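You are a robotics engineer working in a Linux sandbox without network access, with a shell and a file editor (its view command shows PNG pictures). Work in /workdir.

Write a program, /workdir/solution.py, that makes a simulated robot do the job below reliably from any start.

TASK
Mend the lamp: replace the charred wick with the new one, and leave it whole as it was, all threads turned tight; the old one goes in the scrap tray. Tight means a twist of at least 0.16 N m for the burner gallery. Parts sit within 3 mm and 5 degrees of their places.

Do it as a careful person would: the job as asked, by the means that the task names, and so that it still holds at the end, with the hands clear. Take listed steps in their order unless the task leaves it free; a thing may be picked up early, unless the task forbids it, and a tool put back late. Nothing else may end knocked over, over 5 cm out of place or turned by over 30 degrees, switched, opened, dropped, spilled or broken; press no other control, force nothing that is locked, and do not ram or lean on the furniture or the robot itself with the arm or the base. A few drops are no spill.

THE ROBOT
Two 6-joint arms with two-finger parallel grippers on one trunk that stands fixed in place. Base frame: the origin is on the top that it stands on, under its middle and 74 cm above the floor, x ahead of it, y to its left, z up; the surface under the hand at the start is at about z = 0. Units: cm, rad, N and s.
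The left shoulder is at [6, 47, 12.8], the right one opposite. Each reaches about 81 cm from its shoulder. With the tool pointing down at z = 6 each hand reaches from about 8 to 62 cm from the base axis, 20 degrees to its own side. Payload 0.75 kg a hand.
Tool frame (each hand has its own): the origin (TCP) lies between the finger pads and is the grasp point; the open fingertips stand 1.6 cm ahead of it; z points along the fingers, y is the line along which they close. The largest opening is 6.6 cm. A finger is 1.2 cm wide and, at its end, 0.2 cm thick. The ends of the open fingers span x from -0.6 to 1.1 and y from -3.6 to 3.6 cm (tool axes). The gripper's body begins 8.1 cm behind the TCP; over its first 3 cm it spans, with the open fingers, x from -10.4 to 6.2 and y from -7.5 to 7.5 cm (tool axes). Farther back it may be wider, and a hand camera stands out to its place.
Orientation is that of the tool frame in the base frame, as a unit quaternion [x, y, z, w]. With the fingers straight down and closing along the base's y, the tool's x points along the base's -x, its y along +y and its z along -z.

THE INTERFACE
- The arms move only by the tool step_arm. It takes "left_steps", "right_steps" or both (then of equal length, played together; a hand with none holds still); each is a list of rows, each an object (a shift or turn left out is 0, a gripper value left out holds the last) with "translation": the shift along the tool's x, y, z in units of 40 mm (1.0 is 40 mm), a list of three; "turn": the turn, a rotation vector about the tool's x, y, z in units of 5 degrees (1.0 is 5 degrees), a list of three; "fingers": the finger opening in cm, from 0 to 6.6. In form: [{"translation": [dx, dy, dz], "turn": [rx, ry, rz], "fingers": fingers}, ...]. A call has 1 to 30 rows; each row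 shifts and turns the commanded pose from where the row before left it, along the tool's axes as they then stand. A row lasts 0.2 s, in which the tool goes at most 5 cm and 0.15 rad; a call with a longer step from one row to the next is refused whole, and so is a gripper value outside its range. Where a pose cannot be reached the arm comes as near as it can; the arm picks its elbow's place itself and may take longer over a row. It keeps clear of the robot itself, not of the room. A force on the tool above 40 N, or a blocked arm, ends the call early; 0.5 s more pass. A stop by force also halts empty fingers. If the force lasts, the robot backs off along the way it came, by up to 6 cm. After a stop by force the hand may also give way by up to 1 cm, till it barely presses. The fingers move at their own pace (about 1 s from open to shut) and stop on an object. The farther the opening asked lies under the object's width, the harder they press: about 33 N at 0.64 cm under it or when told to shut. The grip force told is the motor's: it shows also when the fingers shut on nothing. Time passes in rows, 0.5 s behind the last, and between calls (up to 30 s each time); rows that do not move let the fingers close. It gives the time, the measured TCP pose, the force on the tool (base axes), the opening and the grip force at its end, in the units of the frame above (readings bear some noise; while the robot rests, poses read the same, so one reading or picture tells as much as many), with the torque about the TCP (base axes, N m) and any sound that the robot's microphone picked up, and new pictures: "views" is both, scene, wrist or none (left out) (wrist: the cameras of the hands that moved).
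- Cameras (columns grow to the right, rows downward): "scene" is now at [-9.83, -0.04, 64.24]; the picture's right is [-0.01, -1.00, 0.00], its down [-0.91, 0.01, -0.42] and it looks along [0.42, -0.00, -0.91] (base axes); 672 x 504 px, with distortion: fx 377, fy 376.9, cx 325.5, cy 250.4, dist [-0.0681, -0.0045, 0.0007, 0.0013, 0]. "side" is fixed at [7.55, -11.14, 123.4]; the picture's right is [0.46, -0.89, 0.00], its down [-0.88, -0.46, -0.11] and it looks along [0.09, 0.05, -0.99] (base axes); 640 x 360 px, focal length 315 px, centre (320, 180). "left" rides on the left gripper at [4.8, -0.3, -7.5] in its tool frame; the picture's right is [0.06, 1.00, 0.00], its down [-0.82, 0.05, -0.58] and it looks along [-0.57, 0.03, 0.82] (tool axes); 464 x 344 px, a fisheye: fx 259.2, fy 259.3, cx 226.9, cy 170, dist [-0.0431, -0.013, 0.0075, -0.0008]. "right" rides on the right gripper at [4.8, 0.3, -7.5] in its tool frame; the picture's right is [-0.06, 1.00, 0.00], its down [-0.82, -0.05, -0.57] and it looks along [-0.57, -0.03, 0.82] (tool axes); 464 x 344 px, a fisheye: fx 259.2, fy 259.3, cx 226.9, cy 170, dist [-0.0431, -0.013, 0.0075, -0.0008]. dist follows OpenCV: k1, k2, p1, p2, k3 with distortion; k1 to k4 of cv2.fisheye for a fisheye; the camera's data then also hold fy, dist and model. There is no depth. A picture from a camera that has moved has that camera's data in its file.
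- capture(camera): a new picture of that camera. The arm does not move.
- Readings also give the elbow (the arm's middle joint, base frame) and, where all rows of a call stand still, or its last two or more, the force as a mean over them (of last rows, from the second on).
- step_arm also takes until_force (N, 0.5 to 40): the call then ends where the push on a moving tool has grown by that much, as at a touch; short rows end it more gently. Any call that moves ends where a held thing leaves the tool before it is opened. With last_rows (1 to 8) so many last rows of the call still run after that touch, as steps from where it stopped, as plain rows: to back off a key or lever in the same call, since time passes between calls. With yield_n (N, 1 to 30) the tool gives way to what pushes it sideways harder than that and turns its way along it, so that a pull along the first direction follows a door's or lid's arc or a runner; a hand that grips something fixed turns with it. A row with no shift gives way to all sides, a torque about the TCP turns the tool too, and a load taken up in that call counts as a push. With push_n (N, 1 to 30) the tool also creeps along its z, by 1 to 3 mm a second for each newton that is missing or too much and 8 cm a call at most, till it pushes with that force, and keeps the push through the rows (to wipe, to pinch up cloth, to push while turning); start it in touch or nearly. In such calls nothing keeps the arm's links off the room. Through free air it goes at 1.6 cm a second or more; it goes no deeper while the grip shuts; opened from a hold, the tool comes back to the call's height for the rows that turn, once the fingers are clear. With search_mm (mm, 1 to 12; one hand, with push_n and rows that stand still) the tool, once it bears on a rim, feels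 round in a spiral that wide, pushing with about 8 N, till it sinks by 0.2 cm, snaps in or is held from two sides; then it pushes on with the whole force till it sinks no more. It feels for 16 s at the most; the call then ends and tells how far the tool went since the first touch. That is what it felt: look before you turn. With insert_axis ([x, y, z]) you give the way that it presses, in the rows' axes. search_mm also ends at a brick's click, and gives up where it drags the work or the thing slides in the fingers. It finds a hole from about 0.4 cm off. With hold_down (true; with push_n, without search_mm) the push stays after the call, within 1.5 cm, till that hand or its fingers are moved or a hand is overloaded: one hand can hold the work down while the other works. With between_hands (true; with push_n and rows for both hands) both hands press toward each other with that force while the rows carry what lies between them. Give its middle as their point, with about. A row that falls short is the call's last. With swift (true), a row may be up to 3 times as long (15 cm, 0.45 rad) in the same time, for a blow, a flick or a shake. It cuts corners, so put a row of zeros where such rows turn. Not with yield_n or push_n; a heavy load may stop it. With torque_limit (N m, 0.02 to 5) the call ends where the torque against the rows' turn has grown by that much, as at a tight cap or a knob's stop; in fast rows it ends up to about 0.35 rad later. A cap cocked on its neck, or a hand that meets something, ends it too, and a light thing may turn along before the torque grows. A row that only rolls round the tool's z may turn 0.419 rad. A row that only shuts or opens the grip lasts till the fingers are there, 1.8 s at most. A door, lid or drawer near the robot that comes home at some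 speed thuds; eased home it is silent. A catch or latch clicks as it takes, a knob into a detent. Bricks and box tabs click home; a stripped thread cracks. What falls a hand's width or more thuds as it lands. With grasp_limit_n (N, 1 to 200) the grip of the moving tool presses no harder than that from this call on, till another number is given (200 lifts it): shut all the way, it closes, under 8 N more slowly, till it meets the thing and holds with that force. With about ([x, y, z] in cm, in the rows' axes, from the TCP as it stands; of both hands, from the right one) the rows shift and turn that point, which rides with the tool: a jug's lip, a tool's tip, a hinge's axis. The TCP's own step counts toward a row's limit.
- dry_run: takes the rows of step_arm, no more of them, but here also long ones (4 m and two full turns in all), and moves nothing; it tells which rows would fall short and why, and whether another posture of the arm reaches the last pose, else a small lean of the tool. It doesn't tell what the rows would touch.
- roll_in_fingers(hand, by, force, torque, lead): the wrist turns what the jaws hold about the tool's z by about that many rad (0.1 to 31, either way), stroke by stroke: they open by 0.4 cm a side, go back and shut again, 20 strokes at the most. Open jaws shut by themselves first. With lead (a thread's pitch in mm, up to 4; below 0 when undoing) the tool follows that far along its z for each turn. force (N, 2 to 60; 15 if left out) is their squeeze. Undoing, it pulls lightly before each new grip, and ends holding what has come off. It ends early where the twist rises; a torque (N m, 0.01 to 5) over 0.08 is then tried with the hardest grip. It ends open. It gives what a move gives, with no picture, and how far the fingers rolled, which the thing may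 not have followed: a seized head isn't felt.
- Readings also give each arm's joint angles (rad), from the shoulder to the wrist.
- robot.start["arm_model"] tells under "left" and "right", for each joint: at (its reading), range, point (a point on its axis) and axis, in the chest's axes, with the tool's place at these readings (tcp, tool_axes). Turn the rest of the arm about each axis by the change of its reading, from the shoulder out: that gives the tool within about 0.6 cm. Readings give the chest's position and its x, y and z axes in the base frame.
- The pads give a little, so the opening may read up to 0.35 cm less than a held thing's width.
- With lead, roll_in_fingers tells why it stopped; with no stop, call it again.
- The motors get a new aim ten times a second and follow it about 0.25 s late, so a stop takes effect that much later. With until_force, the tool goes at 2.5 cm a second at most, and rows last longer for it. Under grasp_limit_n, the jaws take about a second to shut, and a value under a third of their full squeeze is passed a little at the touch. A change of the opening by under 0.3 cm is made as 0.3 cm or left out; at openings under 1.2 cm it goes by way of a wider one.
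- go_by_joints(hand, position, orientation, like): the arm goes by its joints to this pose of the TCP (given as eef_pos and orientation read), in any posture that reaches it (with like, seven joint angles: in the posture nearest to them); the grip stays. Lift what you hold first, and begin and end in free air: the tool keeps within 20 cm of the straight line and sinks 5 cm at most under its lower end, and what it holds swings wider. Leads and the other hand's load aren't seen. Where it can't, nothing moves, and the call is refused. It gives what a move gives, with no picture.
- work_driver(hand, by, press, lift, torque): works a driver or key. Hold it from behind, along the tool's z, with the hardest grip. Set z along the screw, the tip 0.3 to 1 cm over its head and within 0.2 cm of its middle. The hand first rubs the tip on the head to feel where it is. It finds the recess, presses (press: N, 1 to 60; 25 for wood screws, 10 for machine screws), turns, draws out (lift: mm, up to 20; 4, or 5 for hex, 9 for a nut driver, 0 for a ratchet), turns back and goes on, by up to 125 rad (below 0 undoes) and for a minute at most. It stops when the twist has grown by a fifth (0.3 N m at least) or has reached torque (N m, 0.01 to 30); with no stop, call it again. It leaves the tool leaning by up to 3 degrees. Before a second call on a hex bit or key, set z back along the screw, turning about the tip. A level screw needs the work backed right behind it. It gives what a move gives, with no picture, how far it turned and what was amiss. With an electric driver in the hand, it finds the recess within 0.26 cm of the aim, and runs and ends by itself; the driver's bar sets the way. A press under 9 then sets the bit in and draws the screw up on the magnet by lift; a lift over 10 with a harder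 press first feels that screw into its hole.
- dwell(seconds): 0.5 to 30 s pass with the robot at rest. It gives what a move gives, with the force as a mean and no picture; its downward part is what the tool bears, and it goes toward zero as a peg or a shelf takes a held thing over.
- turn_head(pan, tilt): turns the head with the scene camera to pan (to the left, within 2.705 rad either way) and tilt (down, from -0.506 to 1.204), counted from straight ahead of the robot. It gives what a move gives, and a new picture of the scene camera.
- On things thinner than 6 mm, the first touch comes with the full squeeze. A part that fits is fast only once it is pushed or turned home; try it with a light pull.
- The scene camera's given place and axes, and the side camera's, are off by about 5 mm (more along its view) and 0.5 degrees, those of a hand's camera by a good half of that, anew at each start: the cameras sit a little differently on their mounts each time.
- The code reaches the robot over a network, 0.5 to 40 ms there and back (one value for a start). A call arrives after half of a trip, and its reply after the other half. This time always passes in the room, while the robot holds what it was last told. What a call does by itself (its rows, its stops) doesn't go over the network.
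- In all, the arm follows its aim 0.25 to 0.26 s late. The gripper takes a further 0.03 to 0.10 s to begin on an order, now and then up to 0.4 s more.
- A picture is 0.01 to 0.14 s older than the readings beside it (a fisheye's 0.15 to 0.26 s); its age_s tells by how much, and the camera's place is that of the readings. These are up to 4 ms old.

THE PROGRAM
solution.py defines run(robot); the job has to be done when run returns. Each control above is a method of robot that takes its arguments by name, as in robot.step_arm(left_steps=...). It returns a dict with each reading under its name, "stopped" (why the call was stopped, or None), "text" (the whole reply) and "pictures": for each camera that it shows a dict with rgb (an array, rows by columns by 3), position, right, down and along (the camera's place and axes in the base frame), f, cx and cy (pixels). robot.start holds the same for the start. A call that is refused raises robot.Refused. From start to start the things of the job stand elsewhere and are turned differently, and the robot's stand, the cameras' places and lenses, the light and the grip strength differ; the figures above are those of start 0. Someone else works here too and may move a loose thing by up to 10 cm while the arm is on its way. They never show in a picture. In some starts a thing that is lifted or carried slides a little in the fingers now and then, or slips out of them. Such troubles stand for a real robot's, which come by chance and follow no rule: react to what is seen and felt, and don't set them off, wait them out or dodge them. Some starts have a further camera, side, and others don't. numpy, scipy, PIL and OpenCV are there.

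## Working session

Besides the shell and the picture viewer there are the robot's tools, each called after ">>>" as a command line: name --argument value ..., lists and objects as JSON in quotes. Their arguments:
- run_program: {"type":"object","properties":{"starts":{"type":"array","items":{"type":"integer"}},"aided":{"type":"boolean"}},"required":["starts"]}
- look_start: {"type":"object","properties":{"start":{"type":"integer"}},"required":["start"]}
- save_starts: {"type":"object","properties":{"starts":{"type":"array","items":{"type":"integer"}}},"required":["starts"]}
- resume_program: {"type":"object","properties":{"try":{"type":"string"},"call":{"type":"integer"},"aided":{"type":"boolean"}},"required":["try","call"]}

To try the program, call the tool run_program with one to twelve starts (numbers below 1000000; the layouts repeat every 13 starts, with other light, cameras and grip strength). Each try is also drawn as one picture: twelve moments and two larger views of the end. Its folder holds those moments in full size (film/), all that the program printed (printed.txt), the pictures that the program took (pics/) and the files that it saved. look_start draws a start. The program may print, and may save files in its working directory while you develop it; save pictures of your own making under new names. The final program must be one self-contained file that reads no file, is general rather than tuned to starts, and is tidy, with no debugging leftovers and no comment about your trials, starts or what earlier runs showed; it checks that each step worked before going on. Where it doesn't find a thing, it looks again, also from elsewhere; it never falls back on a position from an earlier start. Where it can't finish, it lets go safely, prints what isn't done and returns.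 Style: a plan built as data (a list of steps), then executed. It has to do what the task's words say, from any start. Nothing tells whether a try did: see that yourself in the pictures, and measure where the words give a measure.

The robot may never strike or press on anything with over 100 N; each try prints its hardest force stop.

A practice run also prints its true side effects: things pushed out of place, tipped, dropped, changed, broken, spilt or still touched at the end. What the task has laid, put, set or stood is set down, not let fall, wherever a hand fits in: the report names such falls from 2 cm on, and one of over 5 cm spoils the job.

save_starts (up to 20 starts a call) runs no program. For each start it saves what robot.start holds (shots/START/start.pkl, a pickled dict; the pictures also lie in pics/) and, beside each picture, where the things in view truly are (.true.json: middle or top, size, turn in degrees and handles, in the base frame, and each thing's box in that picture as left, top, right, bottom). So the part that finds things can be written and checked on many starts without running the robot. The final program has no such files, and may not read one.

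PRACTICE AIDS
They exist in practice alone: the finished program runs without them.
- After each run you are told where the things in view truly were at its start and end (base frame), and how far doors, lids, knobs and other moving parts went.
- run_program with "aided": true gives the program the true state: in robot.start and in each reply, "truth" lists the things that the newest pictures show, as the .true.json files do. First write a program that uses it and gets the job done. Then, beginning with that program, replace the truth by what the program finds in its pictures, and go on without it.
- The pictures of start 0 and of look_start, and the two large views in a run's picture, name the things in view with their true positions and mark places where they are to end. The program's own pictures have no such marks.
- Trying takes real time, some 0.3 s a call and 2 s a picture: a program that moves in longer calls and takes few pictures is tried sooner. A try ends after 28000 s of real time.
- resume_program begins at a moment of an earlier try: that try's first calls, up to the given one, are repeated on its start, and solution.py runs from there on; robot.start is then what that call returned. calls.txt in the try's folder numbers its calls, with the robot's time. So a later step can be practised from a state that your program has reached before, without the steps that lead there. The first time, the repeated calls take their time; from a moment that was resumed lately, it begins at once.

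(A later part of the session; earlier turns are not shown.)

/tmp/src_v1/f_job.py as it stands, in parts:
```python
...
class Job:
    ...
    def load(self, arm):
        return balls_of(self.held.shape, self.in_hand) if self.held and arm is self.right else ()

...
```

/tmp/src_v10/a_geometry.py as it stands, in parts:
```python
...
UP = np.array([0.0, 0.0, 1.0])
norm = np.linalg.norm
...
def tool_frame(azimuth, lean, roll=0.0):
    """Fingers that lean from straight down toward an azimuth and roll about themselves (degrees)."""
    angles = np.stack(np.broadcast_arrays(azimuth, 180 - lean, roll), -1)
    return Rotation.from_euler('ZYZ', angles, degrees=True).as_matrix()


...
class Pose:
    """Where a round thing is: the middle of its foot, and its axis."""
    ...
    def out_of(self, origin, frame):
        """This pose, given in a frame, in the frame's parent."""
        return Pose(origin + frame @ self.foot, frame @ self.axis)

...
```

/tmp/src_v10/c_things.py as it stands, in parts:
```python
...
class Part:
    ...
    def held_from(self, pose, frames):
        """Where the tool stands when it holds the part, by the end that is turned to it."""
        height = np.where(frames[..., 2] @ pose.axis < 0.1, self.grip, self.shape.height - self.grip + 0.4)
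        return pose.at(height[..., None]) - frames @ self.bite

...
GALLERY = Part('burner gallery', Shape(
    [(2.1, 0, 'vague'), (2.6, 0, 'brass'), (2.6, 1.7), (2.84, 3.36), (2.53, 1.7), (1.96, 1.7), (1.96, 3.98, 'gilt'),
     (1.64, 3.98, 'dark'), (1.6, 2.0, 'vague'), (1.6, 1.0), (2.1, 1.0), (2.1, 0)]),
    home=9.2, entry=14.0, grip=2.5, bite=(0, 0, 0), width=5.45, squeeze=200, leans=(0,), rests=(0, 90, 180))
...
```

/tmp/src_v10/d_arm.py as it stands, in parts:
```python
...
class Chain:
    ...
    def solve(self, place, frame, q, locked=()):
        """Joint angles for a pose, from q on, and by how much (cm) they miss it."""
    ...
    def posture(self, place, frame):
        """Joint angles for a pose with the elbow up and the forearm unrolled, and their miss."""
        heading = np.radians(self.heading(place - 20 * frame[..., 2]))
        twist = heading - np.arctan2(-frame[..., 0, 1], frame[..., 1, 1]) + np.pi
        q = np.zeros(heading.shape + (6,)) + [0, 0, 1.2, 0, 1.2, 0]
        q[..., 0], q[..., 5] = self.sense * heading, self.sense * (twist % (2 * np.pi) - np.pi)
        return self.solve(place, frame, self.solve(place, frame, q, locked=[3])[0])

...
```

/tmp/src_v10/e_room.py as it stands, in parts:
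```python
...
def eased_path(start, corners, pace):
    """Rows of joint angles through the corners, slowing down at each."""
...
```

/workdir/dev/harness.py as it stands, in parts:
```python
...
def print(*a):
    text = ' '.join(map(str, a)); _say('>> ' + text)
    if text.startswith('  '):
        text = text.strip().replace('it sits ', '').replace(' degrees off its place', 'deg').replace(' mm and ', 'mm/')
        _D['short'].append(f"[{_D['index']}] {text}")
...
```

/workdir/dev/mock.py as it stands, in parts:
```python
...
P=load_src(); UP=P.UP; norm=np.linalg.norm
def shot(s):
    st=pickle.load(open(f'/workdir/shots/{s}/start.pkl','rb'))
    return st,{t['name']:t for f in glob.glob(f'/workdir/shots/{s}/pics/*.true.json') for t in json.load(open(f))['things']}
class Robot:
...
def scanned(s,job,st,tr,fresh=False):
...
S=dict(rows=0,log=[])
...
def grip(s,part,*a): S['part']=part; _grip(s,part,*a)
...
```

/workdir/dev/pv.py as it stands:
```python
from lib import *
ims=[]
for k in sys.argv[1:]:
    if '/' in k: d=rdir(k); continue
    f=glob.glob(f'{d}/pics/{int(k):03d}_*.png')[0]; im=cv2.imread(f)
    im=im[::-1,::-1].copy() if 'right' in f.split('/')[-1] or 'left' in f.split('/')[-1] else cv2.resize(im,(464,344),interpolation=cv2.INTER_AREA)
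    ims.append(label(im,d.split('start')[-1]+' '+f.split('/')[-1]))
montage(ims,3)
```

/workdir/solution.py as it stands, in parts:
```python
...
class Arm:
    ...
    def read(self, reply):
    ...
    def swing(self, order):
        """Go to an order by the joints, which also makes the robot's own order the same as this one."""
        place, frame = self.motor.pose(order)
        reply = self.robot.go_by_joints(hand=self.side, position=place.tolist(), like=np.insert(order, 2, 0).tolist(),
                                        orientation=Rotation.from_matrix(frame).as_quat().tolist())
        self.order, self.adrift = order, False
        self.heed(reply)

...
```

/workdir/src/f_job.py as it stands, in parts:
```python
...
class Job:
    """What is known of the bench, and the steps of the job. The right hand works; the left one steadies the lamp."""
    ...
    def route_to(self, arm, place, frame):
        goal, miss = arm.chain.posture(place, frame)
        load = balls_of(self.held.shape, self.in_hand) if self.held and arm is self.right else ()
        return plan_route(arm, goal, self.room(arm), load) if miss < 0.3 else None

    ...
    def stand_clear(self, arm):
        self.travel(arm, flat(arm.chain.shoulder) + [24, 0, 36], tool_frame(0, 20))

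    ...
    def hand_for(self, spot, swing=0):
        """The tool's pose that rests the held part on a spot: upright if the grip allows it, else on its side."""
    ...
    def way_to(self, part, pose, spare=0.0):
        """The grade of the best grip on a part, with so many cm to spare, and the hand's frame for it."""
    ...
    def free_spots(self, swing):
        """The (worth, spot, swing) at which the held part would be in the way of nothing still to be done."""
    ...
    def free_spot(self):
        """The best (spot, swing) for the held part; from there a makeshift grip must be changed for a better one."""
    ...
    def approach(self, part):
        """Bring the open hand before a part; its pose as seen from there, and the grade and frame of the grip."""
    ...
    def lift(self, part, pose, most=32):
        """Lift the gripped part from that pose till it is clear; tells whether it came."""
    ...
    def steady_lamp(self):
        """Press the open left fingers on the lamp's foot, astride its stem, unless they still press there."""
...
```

```bash
cd /workdir && dev/mk.sh final && md5sum solution.py /tmp/solution_v11.py && cat src/c_things.py && sed -n '/^def sight(/,/^def find_pattern/p' src/b_vision.py
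```

```text
8e263189bf393655583b88657d4b3972  solution.py
8e263189bf393655583b88657d4b3972  /tmp/solution_v11.py
# ---------------------------------------------------------------- the things of the job

BASE = Shape(
    [(0, 0, 'vague'), (6.15, 0), (6.21, 0.45, 'brass'), (2.3, 1.98), (2.4, 2.66), (4.01, 3.59), (4.89, 4.47),
     (5.51, 5.66), (5.52, 6.36), (4.8, 7.96), (4.2, 8.45), (2.84, 8.95), (2.0, 9.2, 'vague'), (2.05, 10.4),
     (0.99, 10.4, 'brass'), (0.97, 13.77, 'gilt'), (0.76, 13.76, 'dark'), (0.76, 10.5), (0, 10.5)],
    [(6.87, 13.03, 'brass'), (7.98, 12.98), (8.24, 14.0), (7.8, 13.23), (6.87, 13.05)])
HOLDER = Shape([(0, 0, 'vague'), (2.6, 0, 'brass'), (2.6, 1.6), (0.75, 1.6, 'plain'), (0, 1.6)])
TRAY_PATTERN = [(-8, 8, -6.5, 6.5, -0.15), (-7, 7, -5.6, 5.6, -0.5), (-5.8, 5.8, -4.4, 4.6, 0.15),
                (-4.5, 4.5, 0.45, 3.55, 1.0), (-3.7, 3.7, 1.3, 2.7, 0.35)]
LEAFLET_SHEET = (42, 30.5, 60)
LEAFLET_PRISM = (22.5, [(-0.8, 0), (14, 27), (16, 27), (19.5, 0)])
TRAY_PRISM = (6.5, [(-5, 0), (-5, 2.2), (5, 2.2), (5, 0)])
TRAY_FLOOR = 0.4


@dataclass(eq=False)
class Part:
    name: str
    shape: Shape
    home: float       # height of its foot on the lamp
    entry: float      # height of its foot where it first meets the lamp
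    grip: float       # height above its foot at which it is taken
    bite: tuple       # the point of the tool that goes there
    width: float      # what the jaws read on it
    squeeze: float    # N
    leans: tuple      # leans of the tool that suit it, best first
    rests: tuple      # tilts at which it may come to rest on the bench
    perches: tuple = ()     # and across the lamp
    slack: float = 0.3      # cm off its seat from which it is seated anew
    drift: float = 0.0      # cm by which the soft wrist carries it outward as it touches down
    fallen: Shape = None    # how it looks from any side, where `shape` leaves too much out

    def held_from(self, pose, frames):
        """Where the tool stands when it holds the part, by the end that is turned to it."""
        height = np.where(frames[..., 2] @ pose.axis < 0.1, self.grip, self.shape.height - self.grip + 0.4)
        return pose.at(height[..., None]) - frames @ self.bite

    def middle(self, pose):
        return pose.at(self.shape.height / 2)


SHADE = Part('shade', Shape(
    [(7.47, 0, 'green'), (7.27, 1.79), (6.67, 2.95), (5.76, 4.6), (4.2, 5.7), (2.88, 6.57), (2.93, 8.19),
     (2.71, 8.17, 'white'), (2.72, 6.55, 'plain'), (5.6, 4.6), (7.35, 0)]),
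    home=13.2, entry=24.7, grip=7.5, bite=(0.3, 0, 1.0), width=5.85, squeeze=20, leans=(25, 32, 40),
    rests=(0,), perches=(0, 20, 40, 60), slack=0.2, drift=0.12)
CHIMNEY = Part('chimney', Shape(
    [(2.5, 0, 'mirror'), (2.65, 1.4), (2.97, 4.9), (2.58, 6.6), (2.07, 8.75), (2.04, 13.35, 'white'),
     (2.05, 13.5), (1.85, 13.5), (1.86, 13.33)]),
    home=11.2, entry=15.5, grip=11.8, bite=(0.3, 0, 0.5), width=4.0, squeeze=20, leans=(20, 28, 36),
    rests=(0, 96), perches=(0, 20, 40, 60, 80, 100, 120), slack=0.25)
SPREADER = Part('flame spreader', Shape(
    [(0, 0, 'vague'), (0.68, 0), (0.7, 2.2), (1.77, 2.22, 'mirror'), (1.78, 3.1, 'bevel'), (1.64, 3.3, 'mirror'),
     (0, 3.3)]),
    home=12.2, entry=13.8, grip=2.8, bite=(0.35, 0, 0.7), width=3.45, squeeze=200, leans=(15, 22, 30),
    rests=(0, 59, 90, 180), fallen=Shape(
        [(0, 0, 'mirror'), (0.58, 0, 'bevel'), (0.58, 1.6, 'mirror'), (0.9, 1.7), (0.9, 1.9, 'vague'),
         (0.6, 2.1, 'mirror'), (1.7, 2.1, 'bevel'), (1.78, 2.2), (1.78, 3.2, 'mirror'), (1.64, 3.3), (0, 3.3)]))
GALLERY = Part('burner gallery', Shape(
    [(2.1, 0, 'vague'), (2.6, 0, 'brass'), (2.6, 1.7), (2.84, 3.36), (2.53, 1.7), (1.96, 1.7), (1.96, 3.98, 'gilt'),
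     (1.64, 3.98, 'dark'), (1.6, 2.0, 'vague'), (1.6, 1.0), (2.1, 1.0), (2.1, 0)]),
    home=9.2, entry=14.0, grip=2.5, bite=(0, 0, 0), width=5.45, squeeze=200, leans=(0,), rests=(0, 90, 180))
OLD_WICK = Part('charred wick', Shape(
    [(1.15, 0, 'mirror'), (1.93, 0), (1.93, 0.22), (1.51, 0.27, 'brass'), (1.52, 1.91, 'dark'), (1.53, 3.55),
     (1.16, 3.55), (1.15, 0)]),
    home=10.4, entry=13.8, grip=2.8, bite=(0.35, 0, 0.7), width=2.98, squeeze=10, leans=(10, 20), rests=(0, 97, 180))
NEW_WICK = Part('new wick', Shape(
    [(1.16, 0, 'vague'), (1.9, 0), (1.9, 0.2), (1.54, 0.2, 'plain'), (1.55, 1.67, 'blue'), (1.5, 1.87, 'plain'),
     (1.53, 3.55, 'white'), (1.16, 3.55, 'dark'), (1.14, 1.0, 'vague'), (1.16, 0)]),
    home=10.4, entry=13.8, grip=2.8, bite=(0.35, 0, 0.7), width=2.98, squeeze=10, leans=(10, 20, 30),
    rests=(0, 97, 180), fallen=Shape(
        [(1.16, 0, 'mirror'), (1.9, 0), (1.9, 0.2), (1.54, 0.2, 'bevel'), (1.55, 1.67, 'blue'), (1.5, 1.87, 'bevel'),
         (1.53, 3.55, 'white'), (1.16, 3.55, 'dark'), (1.14, 1.0, 'vague'), (1.16, 0)]))
WHOLE_LAMP = BASE.carrying(SHADE.shape, SHADE.home).carrying(CHIMNEY.shape, CHIMNEY.home)

THREAD_PITCH, THREAD_TURNS = 0.2, 3
TIGHT = 0.30          # N m above the running twist; the job asks for 0.16


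def sight(picture, shape, guesses, radius, others=(), shift=0.3, tilt=5.0):
    """The best fit of a shape within a radius of the guessed poses; then it is tried nearer and farther."""
    def best_of(poses, reach):
        fits = [fit_shape(picture, shape, pose, others, reach, shift, tilt) for pose in poses]
        return max(fits, key=lambda fit: fit.share * fit.count ** 0.3, default=Sighting(guesses[0].foot, UP))

    away, tried = guesses[0].at(shape.height) - picture.place, len(guesses) * (3 if radius > 2.5 else 1)
    best = best_of(search_shape([picture], shape, guesses, radius, others)[:tried],
                   int(np.clip(shape.radius * picture.focal[0] / norm(away) / 6, 3, 12)))
    ray = best.at(shape.height) - picture.place
    return best_of([best.moved(depth * shift * ray / norm(ray)) for depth in (0, -0.6, 0.6, -1.2, 1.2, -1.8, 1.8)], 2)


def sight_in_all(pictures, shape, guesses, radius):
    """The (score, Pose) at which a shape's outline matches best in several pictures together."""
    slopes, found, middle = [slopes_of(picture, 0.8) for picture in pictures], [(0.0, guesses[0])], shape.height / 2
    for pose in search_shape(pictures, shape, guesses, radius, least_blur=1.2 if radius < 6 else 2)[:30]:
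        fits = [fit_shape(picture, shape, pose, (), max(3, 1.7 * shape.radius), shape.radius / 12, 4)
                for picture in pictures]
        scores = [match_scores(picture, slope, outline(picture, shape, fit), np.zeros((1, 3)))
                  for picture, slope, fit in zip(pictures, slopes, fits)]
        axis = sum(fit.axis for fit in fits)
        centre = np.median([fit.at(middle) for fit in fits], 0)
        found.append((np.mean(scores), Pose(centre - middle * axis / norm(axis), axis / norm(axis))))
    return max(found, key=lambda item: item[0])


def unevenness(picture, pose, radius, height):
    """How much the brightness varies over a disc on a pose's axis, as a share of its mean."""
    pixels = picture.pixels(pose.foot + disc_points(height * UP, radius, radius / 5) @ frame_along(pose.axis).T)
    light = picture.blurred(1.0).mean(2)[picture.cells(pixels[picture.shows(pixels)])]
    return light.std() / (light.mean() + 20) if len(light) else 0.0


def glassiness(picture):
    """How much (-1 to 1) each pixel has the green tinge of glass rather than the grey of the bench."""
    colours = picture.blurred(1.2) + 4
    grey = ~picture.hidden & (colours.min(2) > 0.75 * colours.max(2))
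    ratios = colours / np.median(colours[grey], 0) if grey.any() else colours
    green, pale = ratios @ [-0.62, 0.8, -0.18] / np.maximum(ratios.mean(2), 0.6), ratios.min(2) / ratios.max(2)
    return np.where(pale < 0.4, -1, np.clip(green / 0.02 - 1, np.where(pale < 0.85, 0, -1), 1) * (pale > 0.55))


def sight_glass(pictures, shape, rests, spread):
    """The (score, Pose) in which a shape covers most glass; the best rests (x, y, z, tilt, yaw) are varied in turn."""
    def scores_of(rests, count):
        pose, frames = shape.resting(rests[:, :3], *rests.T[3:]), tool_frame(rests[:, 4], 180 - rests[:, 3])
        points, normals = (vectors @ np.swapaxes(frames, 1, 2) for vectors in shape.skin(count))
        points, total = points + pose.foot[:, None], 0
        for picture, image in zip(pictures, images):
            pixels, rays = picture.pixels(points), points - picture.place
            facing = np.abs((rays * normals).sum(-1)) / norm(rays, axis=-1)
            total += 2 * (image[picture.cells(pixels)] * picture.shows(pixels) * facing).mean(1)
        return total / len(pictures)

    images, random = [glassiness(picture) for picture in pictures], np.random.default_rng(0)
    scores = np.concatenate([scores_of(batch, 55) for batch in np.array_split(rests, 40)])
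    for width in np.geomspace(1, 0.15, 10):
        best = rests[np.argsort(-scores)[:int(80 * width)]]
        rests = np.vstack([best] + [best + width * random.normal(0, spread, best.shape) for _ in range(15)])
        scores = scores_of(rests, 377)
    rest = rests[scores.argmax()]
    return scores.max(), shape.resting(rest[:3], *rest[3:])


def top_view(picture, centre, half, height, cell):
    """The picture laid on a level: colours (rows along x), where they are valid, and the places of the cells."""
    ticks = np.arange(-half, half + cell / 2, cell)
    places = flat(centre) + np.stack(np.meshgrid(ticks, ticks, [height], indexing='ij'), -1)[:, :, 0]
    pixels = picture.pixels(places)
    return np.maximum(sample(picture.blurred(0.6), pixels), 0), picture.shows(pixels), places


def find_pattern(picture, patches, centre, radius, height, bench, cell=0.4):
```

```bash
cd /workdir && awk '$1>=395 && $1<=450 {printf "%s:%s%s ", $1, $2, ($4=="step_arm"?"":"/"$4)}' runs/074_start157/calls.txt; echo; ls runs/074_start157/pics/*.png | xargs -n1 basename | sort -n | tail -30 | tr '\n' ' '; echo; cat runs/074_start157/pics/516_right.json; echo; cat runs/074_start158/pics/134_right.json; echo; grep -n "spot\|== " runs/075_start157/detail.txt | head -30
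```

```text
395:752.0 396:761.2 397:767.7 398:770.8 399:771.5 400:773.9 401:776.0 402:777.1 403:778.5 404:779.5 405:781.6 406:782.7 407:783.4 408:794.3 409:799.2 410:800.4 411:802.5 412:803.6 413:805.5 414:806.7 415:808.8 416:809.5 417:809.5/capture 418:818.1 419:819.3 420:820.8 421:821.9 422:822.6 423:822.6/capture 424:829.2 425:830.4 426:831.9 427:833.0 428:833.7 429:833.7/capture 430:840.2 431:841.3 432:842.9 433:843.6 434:843.6/capture 435:849.8 436:850.9 437:852.4 438:853.1 439:853.2/capture 440:859.3 441:860.5 442:862.0 443:862.7 444:862.7/capture 445:869.2 446:870.3 447:871.8 448:872.5 449:872.5/capture 450:878.7 
401_right.png 404_right.png 439_right.png 443_right.png 447_right.png 455_right.png 466_right.png 467_scene.png 473_right.png 474_scene.png 480_right.png 481_scene.png 486_right.png 487_scene.png 492_right.png 493_scene.png 498_right.png 499_scene.png 504_right.png 505_scene.png 510_right.png 511_scene.png 516_right.png 517_scene.png 522_right.png 523_scene.png 531_right.png 532_scene.png 538_right.png 539_scene.png 
{"position": [-19.25, -21.81, 26.65], "right": [-0.5938, 0.1154, 0.7963], "down": [0.7935, 0.2475, 0.5559], "along": [-0.133, 0.962, -0.2386], "f": 259.2, "cx": 226.9, "cy": 170.0, "fy": 259.3, "dist": [-0.0431, -0.013, 0.0075, -0.0008], "model": "fisheye", "age_s": 0.248}
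{"position": [12.38, -23.44, 40.05], "right": [-0.9101, 0.3996, 0.1092], "down": [0.347, 0.5918, 0.7275], "along": [0.2261, 0.7, -0.6773], "f": 259.2, "cx": 226.9, "cy": 170.0, "fy": 259.3, "dist": [-0.0431, -0.013, 0.0075, -0.0008], "model": "fisheye", "age_s": 0.221}
1:== 0 at call 0 t=None cpu=0
17:== 1 at call 9 t=None cpu=11
36:== 2 at call 22 t=66.8 cpu=15
55:== 3 at call 35 t=115.7 cpu=20
70:     spot (array([35.49,  4.1 ,  0.  ]), 0)
76:== 4 at call 78 t=187.9 cpu=27
91:     spot (array([45.84,  0.49,  0.  ]), 0)
97:== 5 at call 118 t=254.8 cpu=35
106:== 6 at call 134 t=288.5 cpu=35
122:     spot (array([ 31.1 , -40.27,   0.  ]), 0)
128:== 7 at call 171 t=348.4 cpu=40
149:== 8 at call 280 t=566.2 cpu=42
155:     spot (array([33.81, -7.27,  0.  ]), 0)
161:== 9 at call 302 t=602.9 cpu=45
186:== 10 at call 343 t=679.8 cpu=51
206:== 11 at call 396 t=763.1 cpu=54
223:== 12 at call 449 t=837.3 cpu=57
244:== 13 at call 655 t=1134.9 cpu=59
266:== 14 at call 701 t=1207.2 cpu=62
270:== 15 at call 708 t=1231.2 cpu=62
292:== 16 at call 770 t=1325.3 cpu=67
310:== 17 at call 870 t=1455.1 cpu=72
316:== 18 at call 872 t=1461.7 cpu=72
```

```bash
cd /workdir/dev && cat > t41.py <<'E'
from mock import *
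np.set_printoptions(precision=2,suppress=True,linewidth=200)
st,tr=shot(1); job=P.Job(Robot(st)); a=job.right; q=None
for k in (443,447,455,466,473,480,486,492,498,504,510,516,522,531,538):
    j=json.load(open(f'/workdir/runs/074_start157/pics/{k}_right.json'))
    F=np.array([j['right'],j['down'],j['along']]).T; tool=F@a.mount[1].T; u,_,v=np.linalg.svd(tool); tool=u@v
    tcp=np.array(j['position'])-tool@a.mount[0]
    q,miss=a.chain.posture(tcp,tool) if q is None else a.chain.solve(tcp,tool,q)
    print(k,'tcp',tcp,'z',tool[:,2],'y',tool[:,1],'q',q,round(miss,2))
print(a.chain.range.T)
E
python t41.py; python pv.py 74/157 447 455 466 467 473 486 && cp ../view/a.png ../view/r157.png
```

```text
443 tcp [  8.91 -25.08   8.42] z [ 0.    0.06 -1.  ] y [-0.57 -0.82 -0.05] q [ 1.43 -0.37  2.45  0.01  1.01 -1.11] 0.0
447 tcp [  6.81 -21.37   5.9 ] z [ 0.69  0.26 -0.67] y [-0.35  0.94  0.01] q [ 2.14 -0.01  2.48 -0.93  1.12  2.41] 0.0
455 tcp [ 10.38 -19.5    4.55] z [ 0.68  0.28 -0.67] y [-0.36  0.93  0.02] q [ 1.97  0.02  2.51 -1.08  0.99  2.42] 0.0
466 tcp [-14.21 -14.12  19.65] z [-0.4   0.56 -0.73] y [-0.66  0.37  0.65] q [ 2.08 -0.32  2.19  0.15  0.52  1.03] 0.0
473 tcp [-18.41 -13.87  19.87] z [-0.53  0.6  -0.6 ] y [-0.62  0.21  0.75] q [ 2.15 -0.28  2.24  0.4   0.28  0.76] 0.0
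480 tcp [-18.84 -13.72  20.47] z [-0.53  0.62 -0.58] y [-0.62  0.19  0.76] q [ 2.17 -0.28  2.23  0.37  0.25  0.79] 0.0
486 tcp [-19.14 -13.83  21.25] z [-0.54  0.62 -0.57] y [-0.61  0.18  0.77] q [ 2.18 -0.29  2.22  0.34  0.26  0.83] 0.0
492 tcp [-19.46 -13.63  22.04] z [-0.54  0.63 -0.56] y [-0.62  0.15  0.77] q [ 2.19 -0.29  2.2   0.31  0.26  0.83] 0.0
498 tcp [-19.74 -13.63  22.69] z [-0.55  0.63 -0.55] y [-0.62  0.13  0.77] q [ 2.19 -0.29  2.19  0.29  0.27  0.84] 0.0
504 tcp [-20.27 -13.53  23.21] z [-0.55  0.64 -0.53] y [-0.62  0.1   0.77] q [ 2.21 -0.29  2.18  0.27  0.25  0.85] 0.0
510 tcp [-20.49 -13.5   23.86] z [-0.56  0.64 -0.53] y [-0.62  0.1   0.78] q [ 2.21 -0.29  2.16  0.26  0.26  0.86] 0.0
516 tcp [-20.85 -13.39  24.29] z [-0.57  0.64 -0.52] y [-0.63  0.07  0.78] q [ 2.21 -0.29  2.15  0.26  0.26  0.84] 0.0
522 tcp [-21.16 -13.52  24.9 ] z [-0.58  0.64 -0.51] y [-0.62  0.05  0.78] q [ 2.22 -0.29  2.14  0.3   0.27  0.79] 0.0
531 tcp [-21.56 -13.66  25.75] z [-0.6   0.64 -0.47] y [-0.6   0.03  0.8 ] q [ 2.22 -0.3   2.14  0.4   0.24  0.69] 0.0
538 tcp [-21.7  -13.58  26.92] z [-0.62  0.64 -0.45] y [-0.58  0.01  0.82] q [ 2.21 -0.31  2.13  0.5   0.25  0.6 ] 0.0
[[-3.05 -1.82  0.03 -3.05 -1.83 -3.05]
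 [ 3.05  1.22  3.11  3.05  2.2   3.05]]
```

View /workdir/view/r157.png

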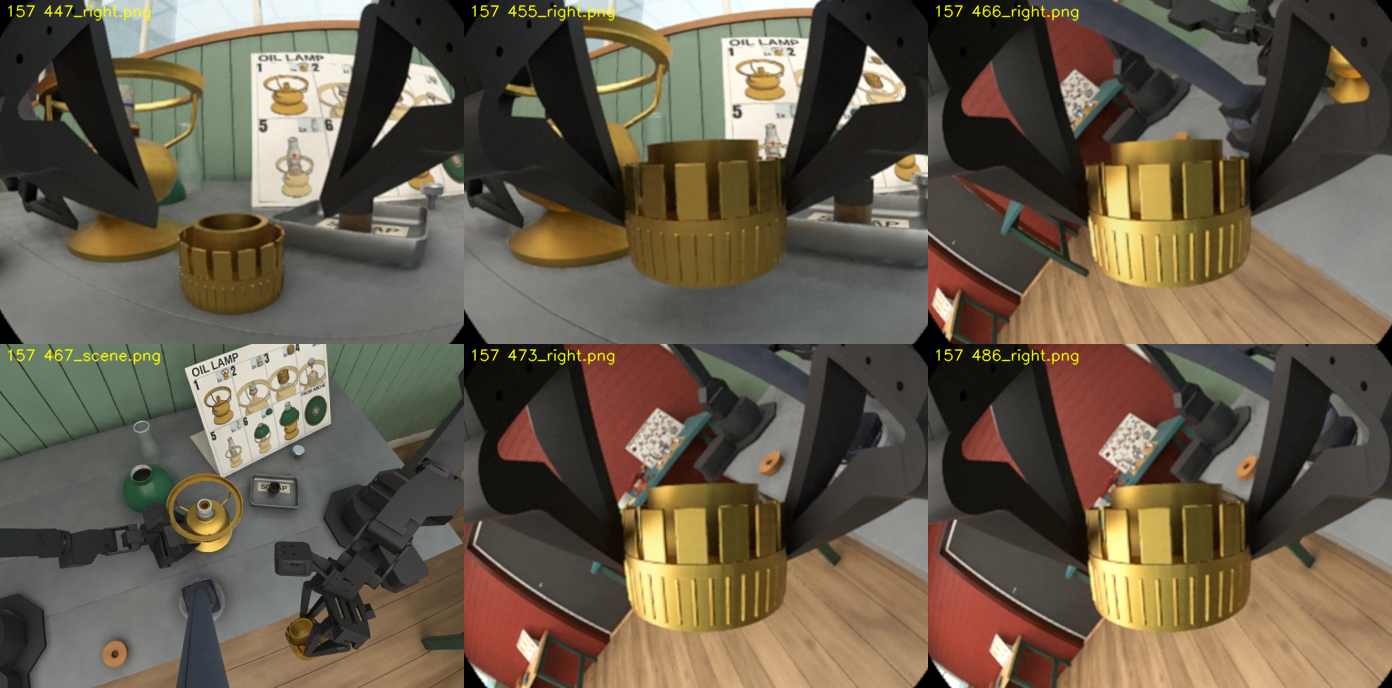

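```bash
cd /workdir/dev && cat > t42.py <<'E'
from mock import *
np.set_printoptions(precision=2,suppress=True,linewidth=200)
def state157():
    st,tr=shot(1); job=P.Job(Robot(st)); scanned(1,job,st,tr); S['job']=job; S['quiet']=1
    for a in (job.left,job.right): job.stand_clear(a)
    Z=lambda x,y,z=0:P.Pose(np.array([x,y,z],float),UP)
    job.lamp=Z(17.1,-6.9); job.mounted=[P.NEW_WICK]; job.tray=[np.array([21.6,-27.3,0]),-114]
    job.loose={P.SHADE:Z(34.9,5.2),P.CHIMNEY:Z(45.4,1.6),P.SPREADER:Z(31.6,-39.4),P.OLD_WICK:Z(21.8,-27.1,.4),P.GALLERY:Z(10.4,-19.5)}
    job.steady_lamp(); return job
if __name__=='__main__':
    job=state157(); a=job.right
    pose,frame,grade=job.approach(P.GALLERY); print('grade',grade,frame[:,2]); job.grip(P.GALLERY,pose,frame,grade); job.lift(P.GALLERY,pose); print(a.q)
    opts=sorted([o for sw in range(-135,136,45) for o in job.free_spots(sw)],key=lambda o:-o[0]); seen=[]
    for w,spot,sw in opts:
        if any(norm(spot-s)<6 and sw==t for s,t in seen): continue
        seen.append((spot,sw)); pl,fr=job.hand_for(spot+3.5*UP,sw)
        print(round(w,2),spot,sw,a.chain.posture(pl,fr)[0],job.way_to(P.GALLERY,job.in_hand.out_of(*job.hand_for(spot,sw)),.8)[0])
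        if len(seen)>11: break
    spot,sw=job.free_spot(); print('chosen',spot,sw)
    for q in job.route_to(a,*job.hand_for(spot+3.5*UP,sw)): print(q,a.chain.pose(q)[0])
E
python t42.py; python pv.py 74/157 322 341 443 2>/dev/null; ls ../runs/074_start157/pics/*.png | xargs -n1 basename | sort -n | sed -n 38,56p | tr '\n' ' '
```

```text
grade 0 [-0. -0. -1.]
[ 1.41 -0.07  2.29 -0.    0.92 -2.09]
3.24 [ -3.92 -19.75   0.  ] 0 [ 1.92 -0.05  2.23 -0.    0.96 -0.  ] 0
3.21 [ -3.72 -26.15   0.  ] 0 [ 2.01 -0.24  2.43 -0.    0.95 -0.  ] 0
3.19 [  2.21 -18.25   0.  ] 0 [ 1.7  -0.05  2.23 -0.    0.96 -0.  ] 0
3.14 [  2.01 -24.35   0.  ] 0 [ 1.75 -0.24  2.43 -0.    0.95 -0.  ] 0
3.06 [ -3.92 -19.75   0.  ] 45 [ 1.92 -0.05  2.23 -0.    0.96 -0.79] 0
3.06 [ -3.92 -19.75   0.  ] -45 [ 1.92 -0.05  2.23  0.    0.96  0.78] 0
3.03 [ -3.72 -26.15   0.  ] -45 [ 2.01 -0.24  2.43  0.    0.95  0.78] 0
3.03 [ -3.72 -26.15   0.  ] 45 [ 2.01 -0.24  2.43 -0.    0.95 -0.79] 0
2.99 [  2.41 -19.74   0.  ] 45 [ 1.7  -0.1   2.28 -0.    0.96 -0.79] 0
2.98 [  1.75 -22.87   0.  ] -45 [ 1.75 -0.19  2.38  0.    0.95  0.78] 0
2.94 [  2.53 -27.3    0.  ] 45 [ 1.75 -0.35  2.53 -0.    0.97 -0.79] 0
2.88 [ -3.92 -19.75   0.  ] 90 [ 1.92 -0.05  2.23 -0.    0.96 -1.57] 0
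chosen [ -3.92 -19.75   0.  ] 0
[ 1.92 -0.05  2.23 -0.    0.96 -0.  ] [ -3.92 -19.75   6.  ]
326_right.png 343_right.png 345_right.png 348_right.png 364_right.png 365_scene.png 368_right.png 385_right.png 389_right.png 393_right.png 401_right.png 404_right.png 439_right.png 443_right.png 447_right.png 455_right.png 466_right.png 467_scene.png 473_right.png 
```

```bash
cd /workdir/dev && cat > t43.py <<'E'
from t42 import *
job=state157(); a=job.right
for x,y in [(10.4,-19.5),(10.6,-19.2),(10.9,-19),(11.3,-18.6)]:
    g,f=job.way_to(P.GALLERY,P.Pose(np.array([x,y,0]),UP)); print(x,y,g,None if f is None else f[:,2])
frame=P.tool_frame(21,48); pose=job.loose[P.GALLERY]; a.q=a.order=a.chain.posture(P.GALLERY.held_from(pose,frame),frame)[0]
job.grip(P.GALLERY,pose,frame,1); job.lift(P.GALLERY,pose); print(a.q)
opts=sorted([o for sw in range(-135,136,45) for o in job.free_spots(sw)],key=lambda o:-o[0]); seen=[]
for w,spot,sw in opts:
    if any(norm(spot-s)<6 and sw==t for s,t in seen): continue
    seen.append((spot,sw)); pl,fr=job.hand_for(spot+3.5*UP,sw)
    print(round(w,2),spot,sw,a.chain.posture(pl,fr)[0],job.way_to(P.GALLERY,job.in_hand.out_of(*job.hand_for(spot,sw)),.8)[0])
    if len(seen)>13: break
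spot,sw=job.free_spot(); print('chosen',spot,sw)
r=job.route_to(a,*job.hand_for(spot+3.5*UP,sw))
for q in r: print(q,a.chain.pose(q)[0])
for q in P.eased_path(a.q,r,2.5):
    if abs(q[4])<.35: print('   ',q,a.chain.pose(q)[0])
E
python t43.py
```

```text
10.4 -19.5 0 [-0. -0. -1.]
10.6 -19.2 1 [ 0.47  0.4  -0.79]
10.9 -19 1 [ 0.47  0.4  -0.79]
11.3 -18.6 1 [ 0.53  0.31 -0.79]
[ 1.97  0.02  2.5   2.08 -1.02 -0.76]
3.06 [ -3.92 -19.75   0.  ] -45 [ 2.44 -0.09  2.59 -1.24  0.86  2.26] 0
3.06 [ -3.92 -19.75   0.  ] 45 [ 1.4  -0.09  2.59  1.24  0.86 -2.26] 0
3.01 [  2.21 -18.25   0.  ] -45 [ 2.22 -0.09  2.59 -1.24  0.86  2.26] 0
2.99 [  2.41 -19.74   0.  ] 45 [ 1.15 -0.13  2.63  1.22  0.88 -2.28] 0
2.88 [ -3.92 -19.75   0.  ] -90 [ 2.39  0.2   2.18 -0.75  1.32  2.45] 0
2.83 [  2.21 -18.25   0.  ] -90 [ 2.17  0.2   2.18 -0.75  1.32  2.45] 0
2.81 [ -3.72 -26.15   0.  ] -90 [ 2.58  0.07  2.37 -0.7   1.31  2.55] 0
2.75 [  2.01 -24.35   0.  ] -90 [ 2.32  0.07  2.37 -0.7   1.31  2.55] 0
2.7 [ -3.92 -19.75   0.  ] -135 [ 2.18  0.41  1.83 -0.38  1.66  2.73] 0
2.67 [ -3.38 -24.36   0.  ] 135 [ 1.67  0.3   2.02  0.36  1.6  -2.79] 0
2.67 [ -3.72 -26.15   0.  ] -135 [ 2.31  0.26  2.08 -0.35  1.58  2.8 ] 0
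2.62 [  2.61 -21.22   0.  ] -135 [ 1.98  0.33  1.96 -0.37  1.62  2.77] 0
2.3 [  8.53 -18.11   0.  ] -45 [ 2.   -0.09  2.59 -1.24  0.86  2.26] 1
2.3 [ -3.72 -26.15   0.  ] 90 [ 1.43  0.07  2.37  0.7   1.31 -2.55] 0
chosen [ -3.92 -19.75   0.  ] -45
[ 2.25 -0.05  2.48  2.12 -1.06 -0.85] [  2.65 -19.35   7.  ]
[ 2.05 -0.05  2.18 -0.1   0.3   1.26] [-13.46  -8.66  12.  ]
[ 2.26 -0.08  2.29 -1.08  0.89  1.88] [ -4.47 -12.56  12.  ]
[ 2.44 -0.09  2.59 -1.24  0.86  2.26] [ -3.92 -19.75   6.  ]
    [ 2.15 -0.05  2.32  0.97 -0.35  0.25] [-13.5   -6.86  14.53]
    [ 2.14 -0.05  2.31  0.87 -0.29  0.34] [-14.48  -6.93  14.65]
    [ 2.13 -0.05  2.29  0.78 -0.23  0.43] [-15.3   -7.08  14.66]
    [ 2.12 -0.05  2.28  0.68 -0.18  0.52] [-15.92  -7.28  14.58]
    [ 2.12 -0.05  2.27  0.59 -0.12  0.6 ] [-16.36  -7.52  14.4 ]
    [ 2.11 -0.05  2.26  0.51 -0.07  0.69] [-16.62  -7.77  14.17]
    [ 2.1  -0.05  2.25  0.42 -0.02  0.77] [-16.69  -8.    13.89]
    [ 2.09 -0.05  2.24  0.34  0.03  0.84] [-16.6   -8.21  13.58]
    [ 2.09 -0.05  2.23  0.27  0.08  0.91] [-16.38  -8.38  13.28]
    [ 2.08 -0.05  2.22  0.2   0.12  0.98] [-16.06  -8.51  13.  ]
    [ 2.07 -0.05  2.21  0.13  0.16  1.04] [-15.66  -8.61  12.74]
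    [ 2.07 -0.05  2.2   0.08  0.2   1.1 ] [-15.22  -8.66  12.53]
    [ 2.07 -0.05  2.19  0.03  0.23  1.14] [-14.77  -8.69  12.35]
    [ 2.06 -0.05  2.19 -0.02  0.25  1.18] [-14.36  -8.69  12.21]
    [ 2.06 -0.05  2.18 -0.05  0.28  1.22] [-13.99  -8.68  12.11]
    [ 2.06 -0.05  2.18 -0.08  0.29  1.24] [-13.71  -8.67  12.05]
    [ 2.05 -0.05  2.18 -0.09  0.3   1.25] [-13.52  -8.66  12.01]
    [ 2.05 -0.05  2.18 -0.1   0.3   1.26] [-13.46  -8.66  12.  ]
    [ 2.06 -0.05  2.18 -0.11  0.31  1.27] [-13.42  -8.77  11.9 ]
    [ 2.06 -0.05  2.18 -0.13  0.33  1.28] [-13.29  -9.08  11.63]
```

>>> save_starts --starts '[157,158]'

```text
shots/157: start.pkl, pics/000_scene.true.json, pics/000_right.true.json, pics/000_left.true.json, pics/000_side.true.json
shots/158: start.pkl, pics/000_scene.true.json, pics/000_right.true.json, pics/000_left.true.json, pics/000_side.true.json
```

```bash
cd /workdir && cat > dev/x9.py <<'E'


import pickle
def run(robot):
    np.set_printoptions(precision=2, suppress=True, linewidth=200)
    print({k: v for k, v in robot.start.items() if k.startswith('right') or 'reach' in k or k == 'stopped'})
    now = robot.start
    class R:
        start = pickle.load(open('/workdir/shots/157/start.pkl', 'rb'))
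        def __getattr__(s, k): return getattr(robot, k)
    job = Job(R()); a = job.right; a.read(now); job.left.read(now); a.order = q0 = a.q.copy()
    print('q', q0, a.pose()[0])
    def attempt(name, q, like=True):
        place, frame = a.motor.pose(q)
        try:
            a.swing(q); print(name, q, place, 'OK ->', a.q); return True
        except Exception as e:
            print(name, q, place, 'REFUSED', e); return False
    attempt('stay', q0)
    s = np.sign(q0[4])
    for name, d in [('q5 small', [0, 0, 0, 0, -s * .1, 0]), ('cross', [0, 0, 0, 0, -q0[4] - s * .22, 0]),
                    ('cross+roll', [0, 0, 0, -.6 * np.sign(q0[3]), -q0[4] - s * .22, .6 * np.sign(q0[3])]),
                    ('cross+roll1.2', [0, 0, 0, -1.2 * np.sign(q0[3]), -q0[4] - s * .22, 1.2 * np.sign(q0[3])]),
                    ('cross+up', [0, -.2, -.1, 0, -q0[4] - s * .22, 0])]:
        if attempt(name, q0 + d): attempt('  back', q0)
E
cat src/*.py dev/x9.py > solution.py
```

```text
(no output)
```

>>> resume_program --try "runs/074_start157" --call 409

```text
start 157: the program ran to its end; ended at 807 s after 9 calls; force stops 0; side effects: ol font is still touched; ol gallery is still touched; picture: runs/077_start157/film.png
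truly, at the start (base frame, cm): lamp base middle [17.1, -6.9, 7.0], turned -99.0 degrees; new wick middle [-2.1, -18.0, 1.8], turned -76.0 degrees; lamp chimney middle [17.1, -6.9, 17.9], turned -99.0 degrees; lamp shade middle [17.1, -6.9, 17.3], turned -99.0 degrees; flame spreader middle [17.1, -6.9, 13.9], turned -99.0 degrees; scrap top [21.6, -27.3, 0.4], turned -114.0 degrees; leaflet middle [45.0, -33.7, 13.3], turned -78.0 degrees; scrap tray middle [21.6, -27.3, 1.1], turned -114.0 degrees
truly, at the end (base frame, cm): lamp base middle [17.1, -6.8, 7.0], turned -99.0 degrees; new wick middle [17.2, -6.9, 12.2], turned -107.0 degrees; lamp chimney middle [45.4, 1.6, 6.8], turned -123.0 degrees; lamp shade middle [34.9, 5.2, 4.1], turned -112.0 degrees; burner gallery middle [-13.5, -14.3, 11.0], turned -72.0 degrees; flame spreader middle [31.6, -39.4, 1.7], turned -158.0 degrees; charred wick middle [21.8, -27.1, 2.2], turned -122.0 degrees; scrap top [21.6, -27.3, 0.4], turned -114.0 degrees; scrap tray middle [21.6, -27.3, 1.1], turned -114.0 degrees; wooden holder middle [-4.5, 21.2, 0.8], turned -98.0 degrees; leaflet middle [45.0, -33.7, 13.3], turned -78.0 degrees
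{'stopped': None, 'right_eef_pos': [-14.03, -14.02, 12.26], 'right_orientation': [-0.418, 0.831, 0.363, -0.055], 'right_contact_force': [-0.3, 0.1, 3.7], 'right_torque': [-0.14, 0.0, -0.04], 'right_gripper_width': 5.64, 'right_finger_force': 33.0, 'right_joint angles': [2.079, -0.197, 0.0, 2.351, 0.304, 0.251, 0.88], 'right_elbow': [6.0, -47.01, 43.39], "right joints allow a turn about the tool's z of": [2.269, -3.84]}
q [ 2.08 -0.2   2.35  0.31  0.25  0.87] [-14.03 -14.02  12.26]
stay [ 2.08 -0.2   2.35  0.31  0.25  0.87] [-14.03 -14.02  12.26] OK -> [ 2.08 -0.19  2.36  0.31  0.25  0.86]
q5 small [ 2.08 -0.2   2.35  0.31  0.15  0.87] [-14.16 -12.54  13.6 ] OK -> [ 2.08 -0.19  2.36  0.33  0.16  0.85]
  back [ 2.08 -0.2   2.35  0.31  0.25  0.87] [-14.03 -14.02  12.26] OK -> [ 2.08 -0.19  2.36  0.34  0.24  0.84]
cross [ 2.08 -0.2   2.35  0.31 -0.22  0.87] [-13.96  -8.28  19.56] OK -> [ 2.08 -0.19  2.36  0.29 -0.21  0.89]
  back [ 2.08 -0.2   2.35  0.31  0.25  0.87] [-14.03 -14.02  12.26] OK -> [ 2.08 -0.19  2.36  0.32  0.25  0.87]
cross+roll [ 2.08 -0.2   2.35 -0.29 -0.22  1.47] [-16.22  -9.52  19.58] REFUSED it found no way there; nothing moved
cross+roll1.2 [ 2.08 -0.2   2.35 -0.89 -0.22  2.07] [-17.71 -11.25  18.38] REFUSED it found no way there; nothing moved
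cross+up [ 2.08 -0.4   2.25  0.31 -0.22  0.87] [-13.49  -9.13  32.88] OK -> [ 2.08 -0.38  2.27  0.35 -0.21  0.84]
  back [ 2.08 -0.2   2.35  0.31  0.25  0.87] [-14.03 -14.02  12.26] OK -> [ 2.08 -0.19  2.35  0.3   0.25  0.89]
```

```bash
cd /workdir && python - <<'E'
s=open('dev/x9.py').read()
s=s[:s.index("    attempt('stay', q0)")]+'''
    def probe(base):
        out = []
        for q5 in (0.25, 0.1, -0.1, -0.22, -0.4, -0.7):
            row = ''
            for roll in (-1.2, -0.9, -0.6, -0.45, -0.3, -0.15, 0, 0.3, 0.6, 1.2):
                q = base + [0, 0, 0, roll, 0, -roll]; q[4] = q5
                try:
                    a.swing(q); row += ' o' if np.abs(a.q - q).max() < .1 else ' X'
                    try: a.swing(base)
                    except Exception: row += '!'; return out + [row]
                except Exception as e: row += ' -'
            out.append(f'{q5:5}:{row}')
        return out
    print(*probe(q0), sep='\\n')
    high = q0 + [0, -.25, -.15, 0, 0, 0]; attempt('high', high); print(*probe(high), sep='\\n')
'''
open('dev/x9.py','w').write(s)
E
cat src/*.py dev/x9.py > solution.py
```

```text
(no output)
```

>>> resume_program --try "runs/074_start157" --call 409

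```text
start 157: the program ran to its end; ended at 1049 s after 210 calls; force stops 0; side effects: ol font is still touched; ol gallery is still touched; picture: runs/078_start157/film.png
truly, at the start (base frame, cm): lamp base middle [17.1, -6.9, 7.0], turned -99.0 degrees; new wick middle [-2.1, -18.0, 1.8], turned -76.0 degrees; lamp chimney middle [17.1, -6.9, 17.9], turned -99.0 degrees; lamp shade middle [17.1, -6.9, 17.3], turned -99.0 degrees; flame spreader middle [17.1, -6.9, 13.9], turned -99.0 degrees; scrap top [21.6, -27.3, 0.4], turned -114.0 degrees; leaflet middle [45.0, -33.7, 13.3], turned -78.0 degrees; scrap tray middle [21.6, -27.3, 1.1], turned -114.0 degrees
truly, at the end (base frame, cm): lamp base middle [17.1, -6.8, 7.0], turned -99.0 degrees; new wick middle [17.2, -6.9, 12.2], turned -107.0 degrees; lamp chimney middle [45.4, 1.6, 6.8], turned -123.0 degrees; lamp shade middle [34.9, 5.2, 4.1], turned -112.0 degrees; burner gallery middle [-13.6, -12.2, 26.7], turned -76.0 degrees; flame spreader middle [31.6, -39.4, 1.7], turned -158.0 degrees; charred wick middle [21.8, -27.1, 2.2], turned -122.0 degrees; scrap top [21.6, -27.3, 0.4], turned -114.0 degrees; scrap tray middle [21.6, -27.3, 1.1], turned -114.0 degrees; wooden holder middle [-4.5, 21.2, 0.8], turned -98.0 degrees; leaflet middle [45.0, -33.7, 13.3], turned -78.0 degrees
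{'stopped': None, 'right_eef_pos': [-14.03, -14.02, 12.26], 'right_orientation': [-0.418, 0.831, 0.363, -0.055], 'right_contact_force': [-0.3, 0.1, 3.7], 'right_torque': [-0.14, 0.0, -0.04], 'right_gripper_width': 5.64, 'right_finger_force': 33.0, 'right_joint angles': [2.079, -0.197, 0.0, 2.351, 0.304, 0.251, 0.88], 'right_elbow': [6.0, -47.01, 43.39], "right joints allow a turn about the tool's z of": [2.269, -3.84]}
q [ 2.08 -0.2   2.35  0.31  0.25  0.87] [-14.03 -14.02  12.26]
 0.25: o o o o o o o o o o
  0.1: o o o o o o o o o X
 -0.1: - - o o o o o o o -
-0.22: - - - o o o o o - -
 -0.4: - - - - o o o o - -
 -0.7: - - - - - o o o - -
high [ 2.08 -0.45  2.2   0.31  0.25  0.87] [-14.76 -12.7   28.78] OK -> [ 2.08 -0.43  2.22  0.29  0.26  0.9 ]
 0.25: o o o o o o o o o o
  0.1: o o o o o o o o o o
 -0.1: o o X o o o o o X -
-0.22: - o o o o o o o o -
 -0.4: - o o o o o o o - -
 -0.7: - o o o o o o - - -
```

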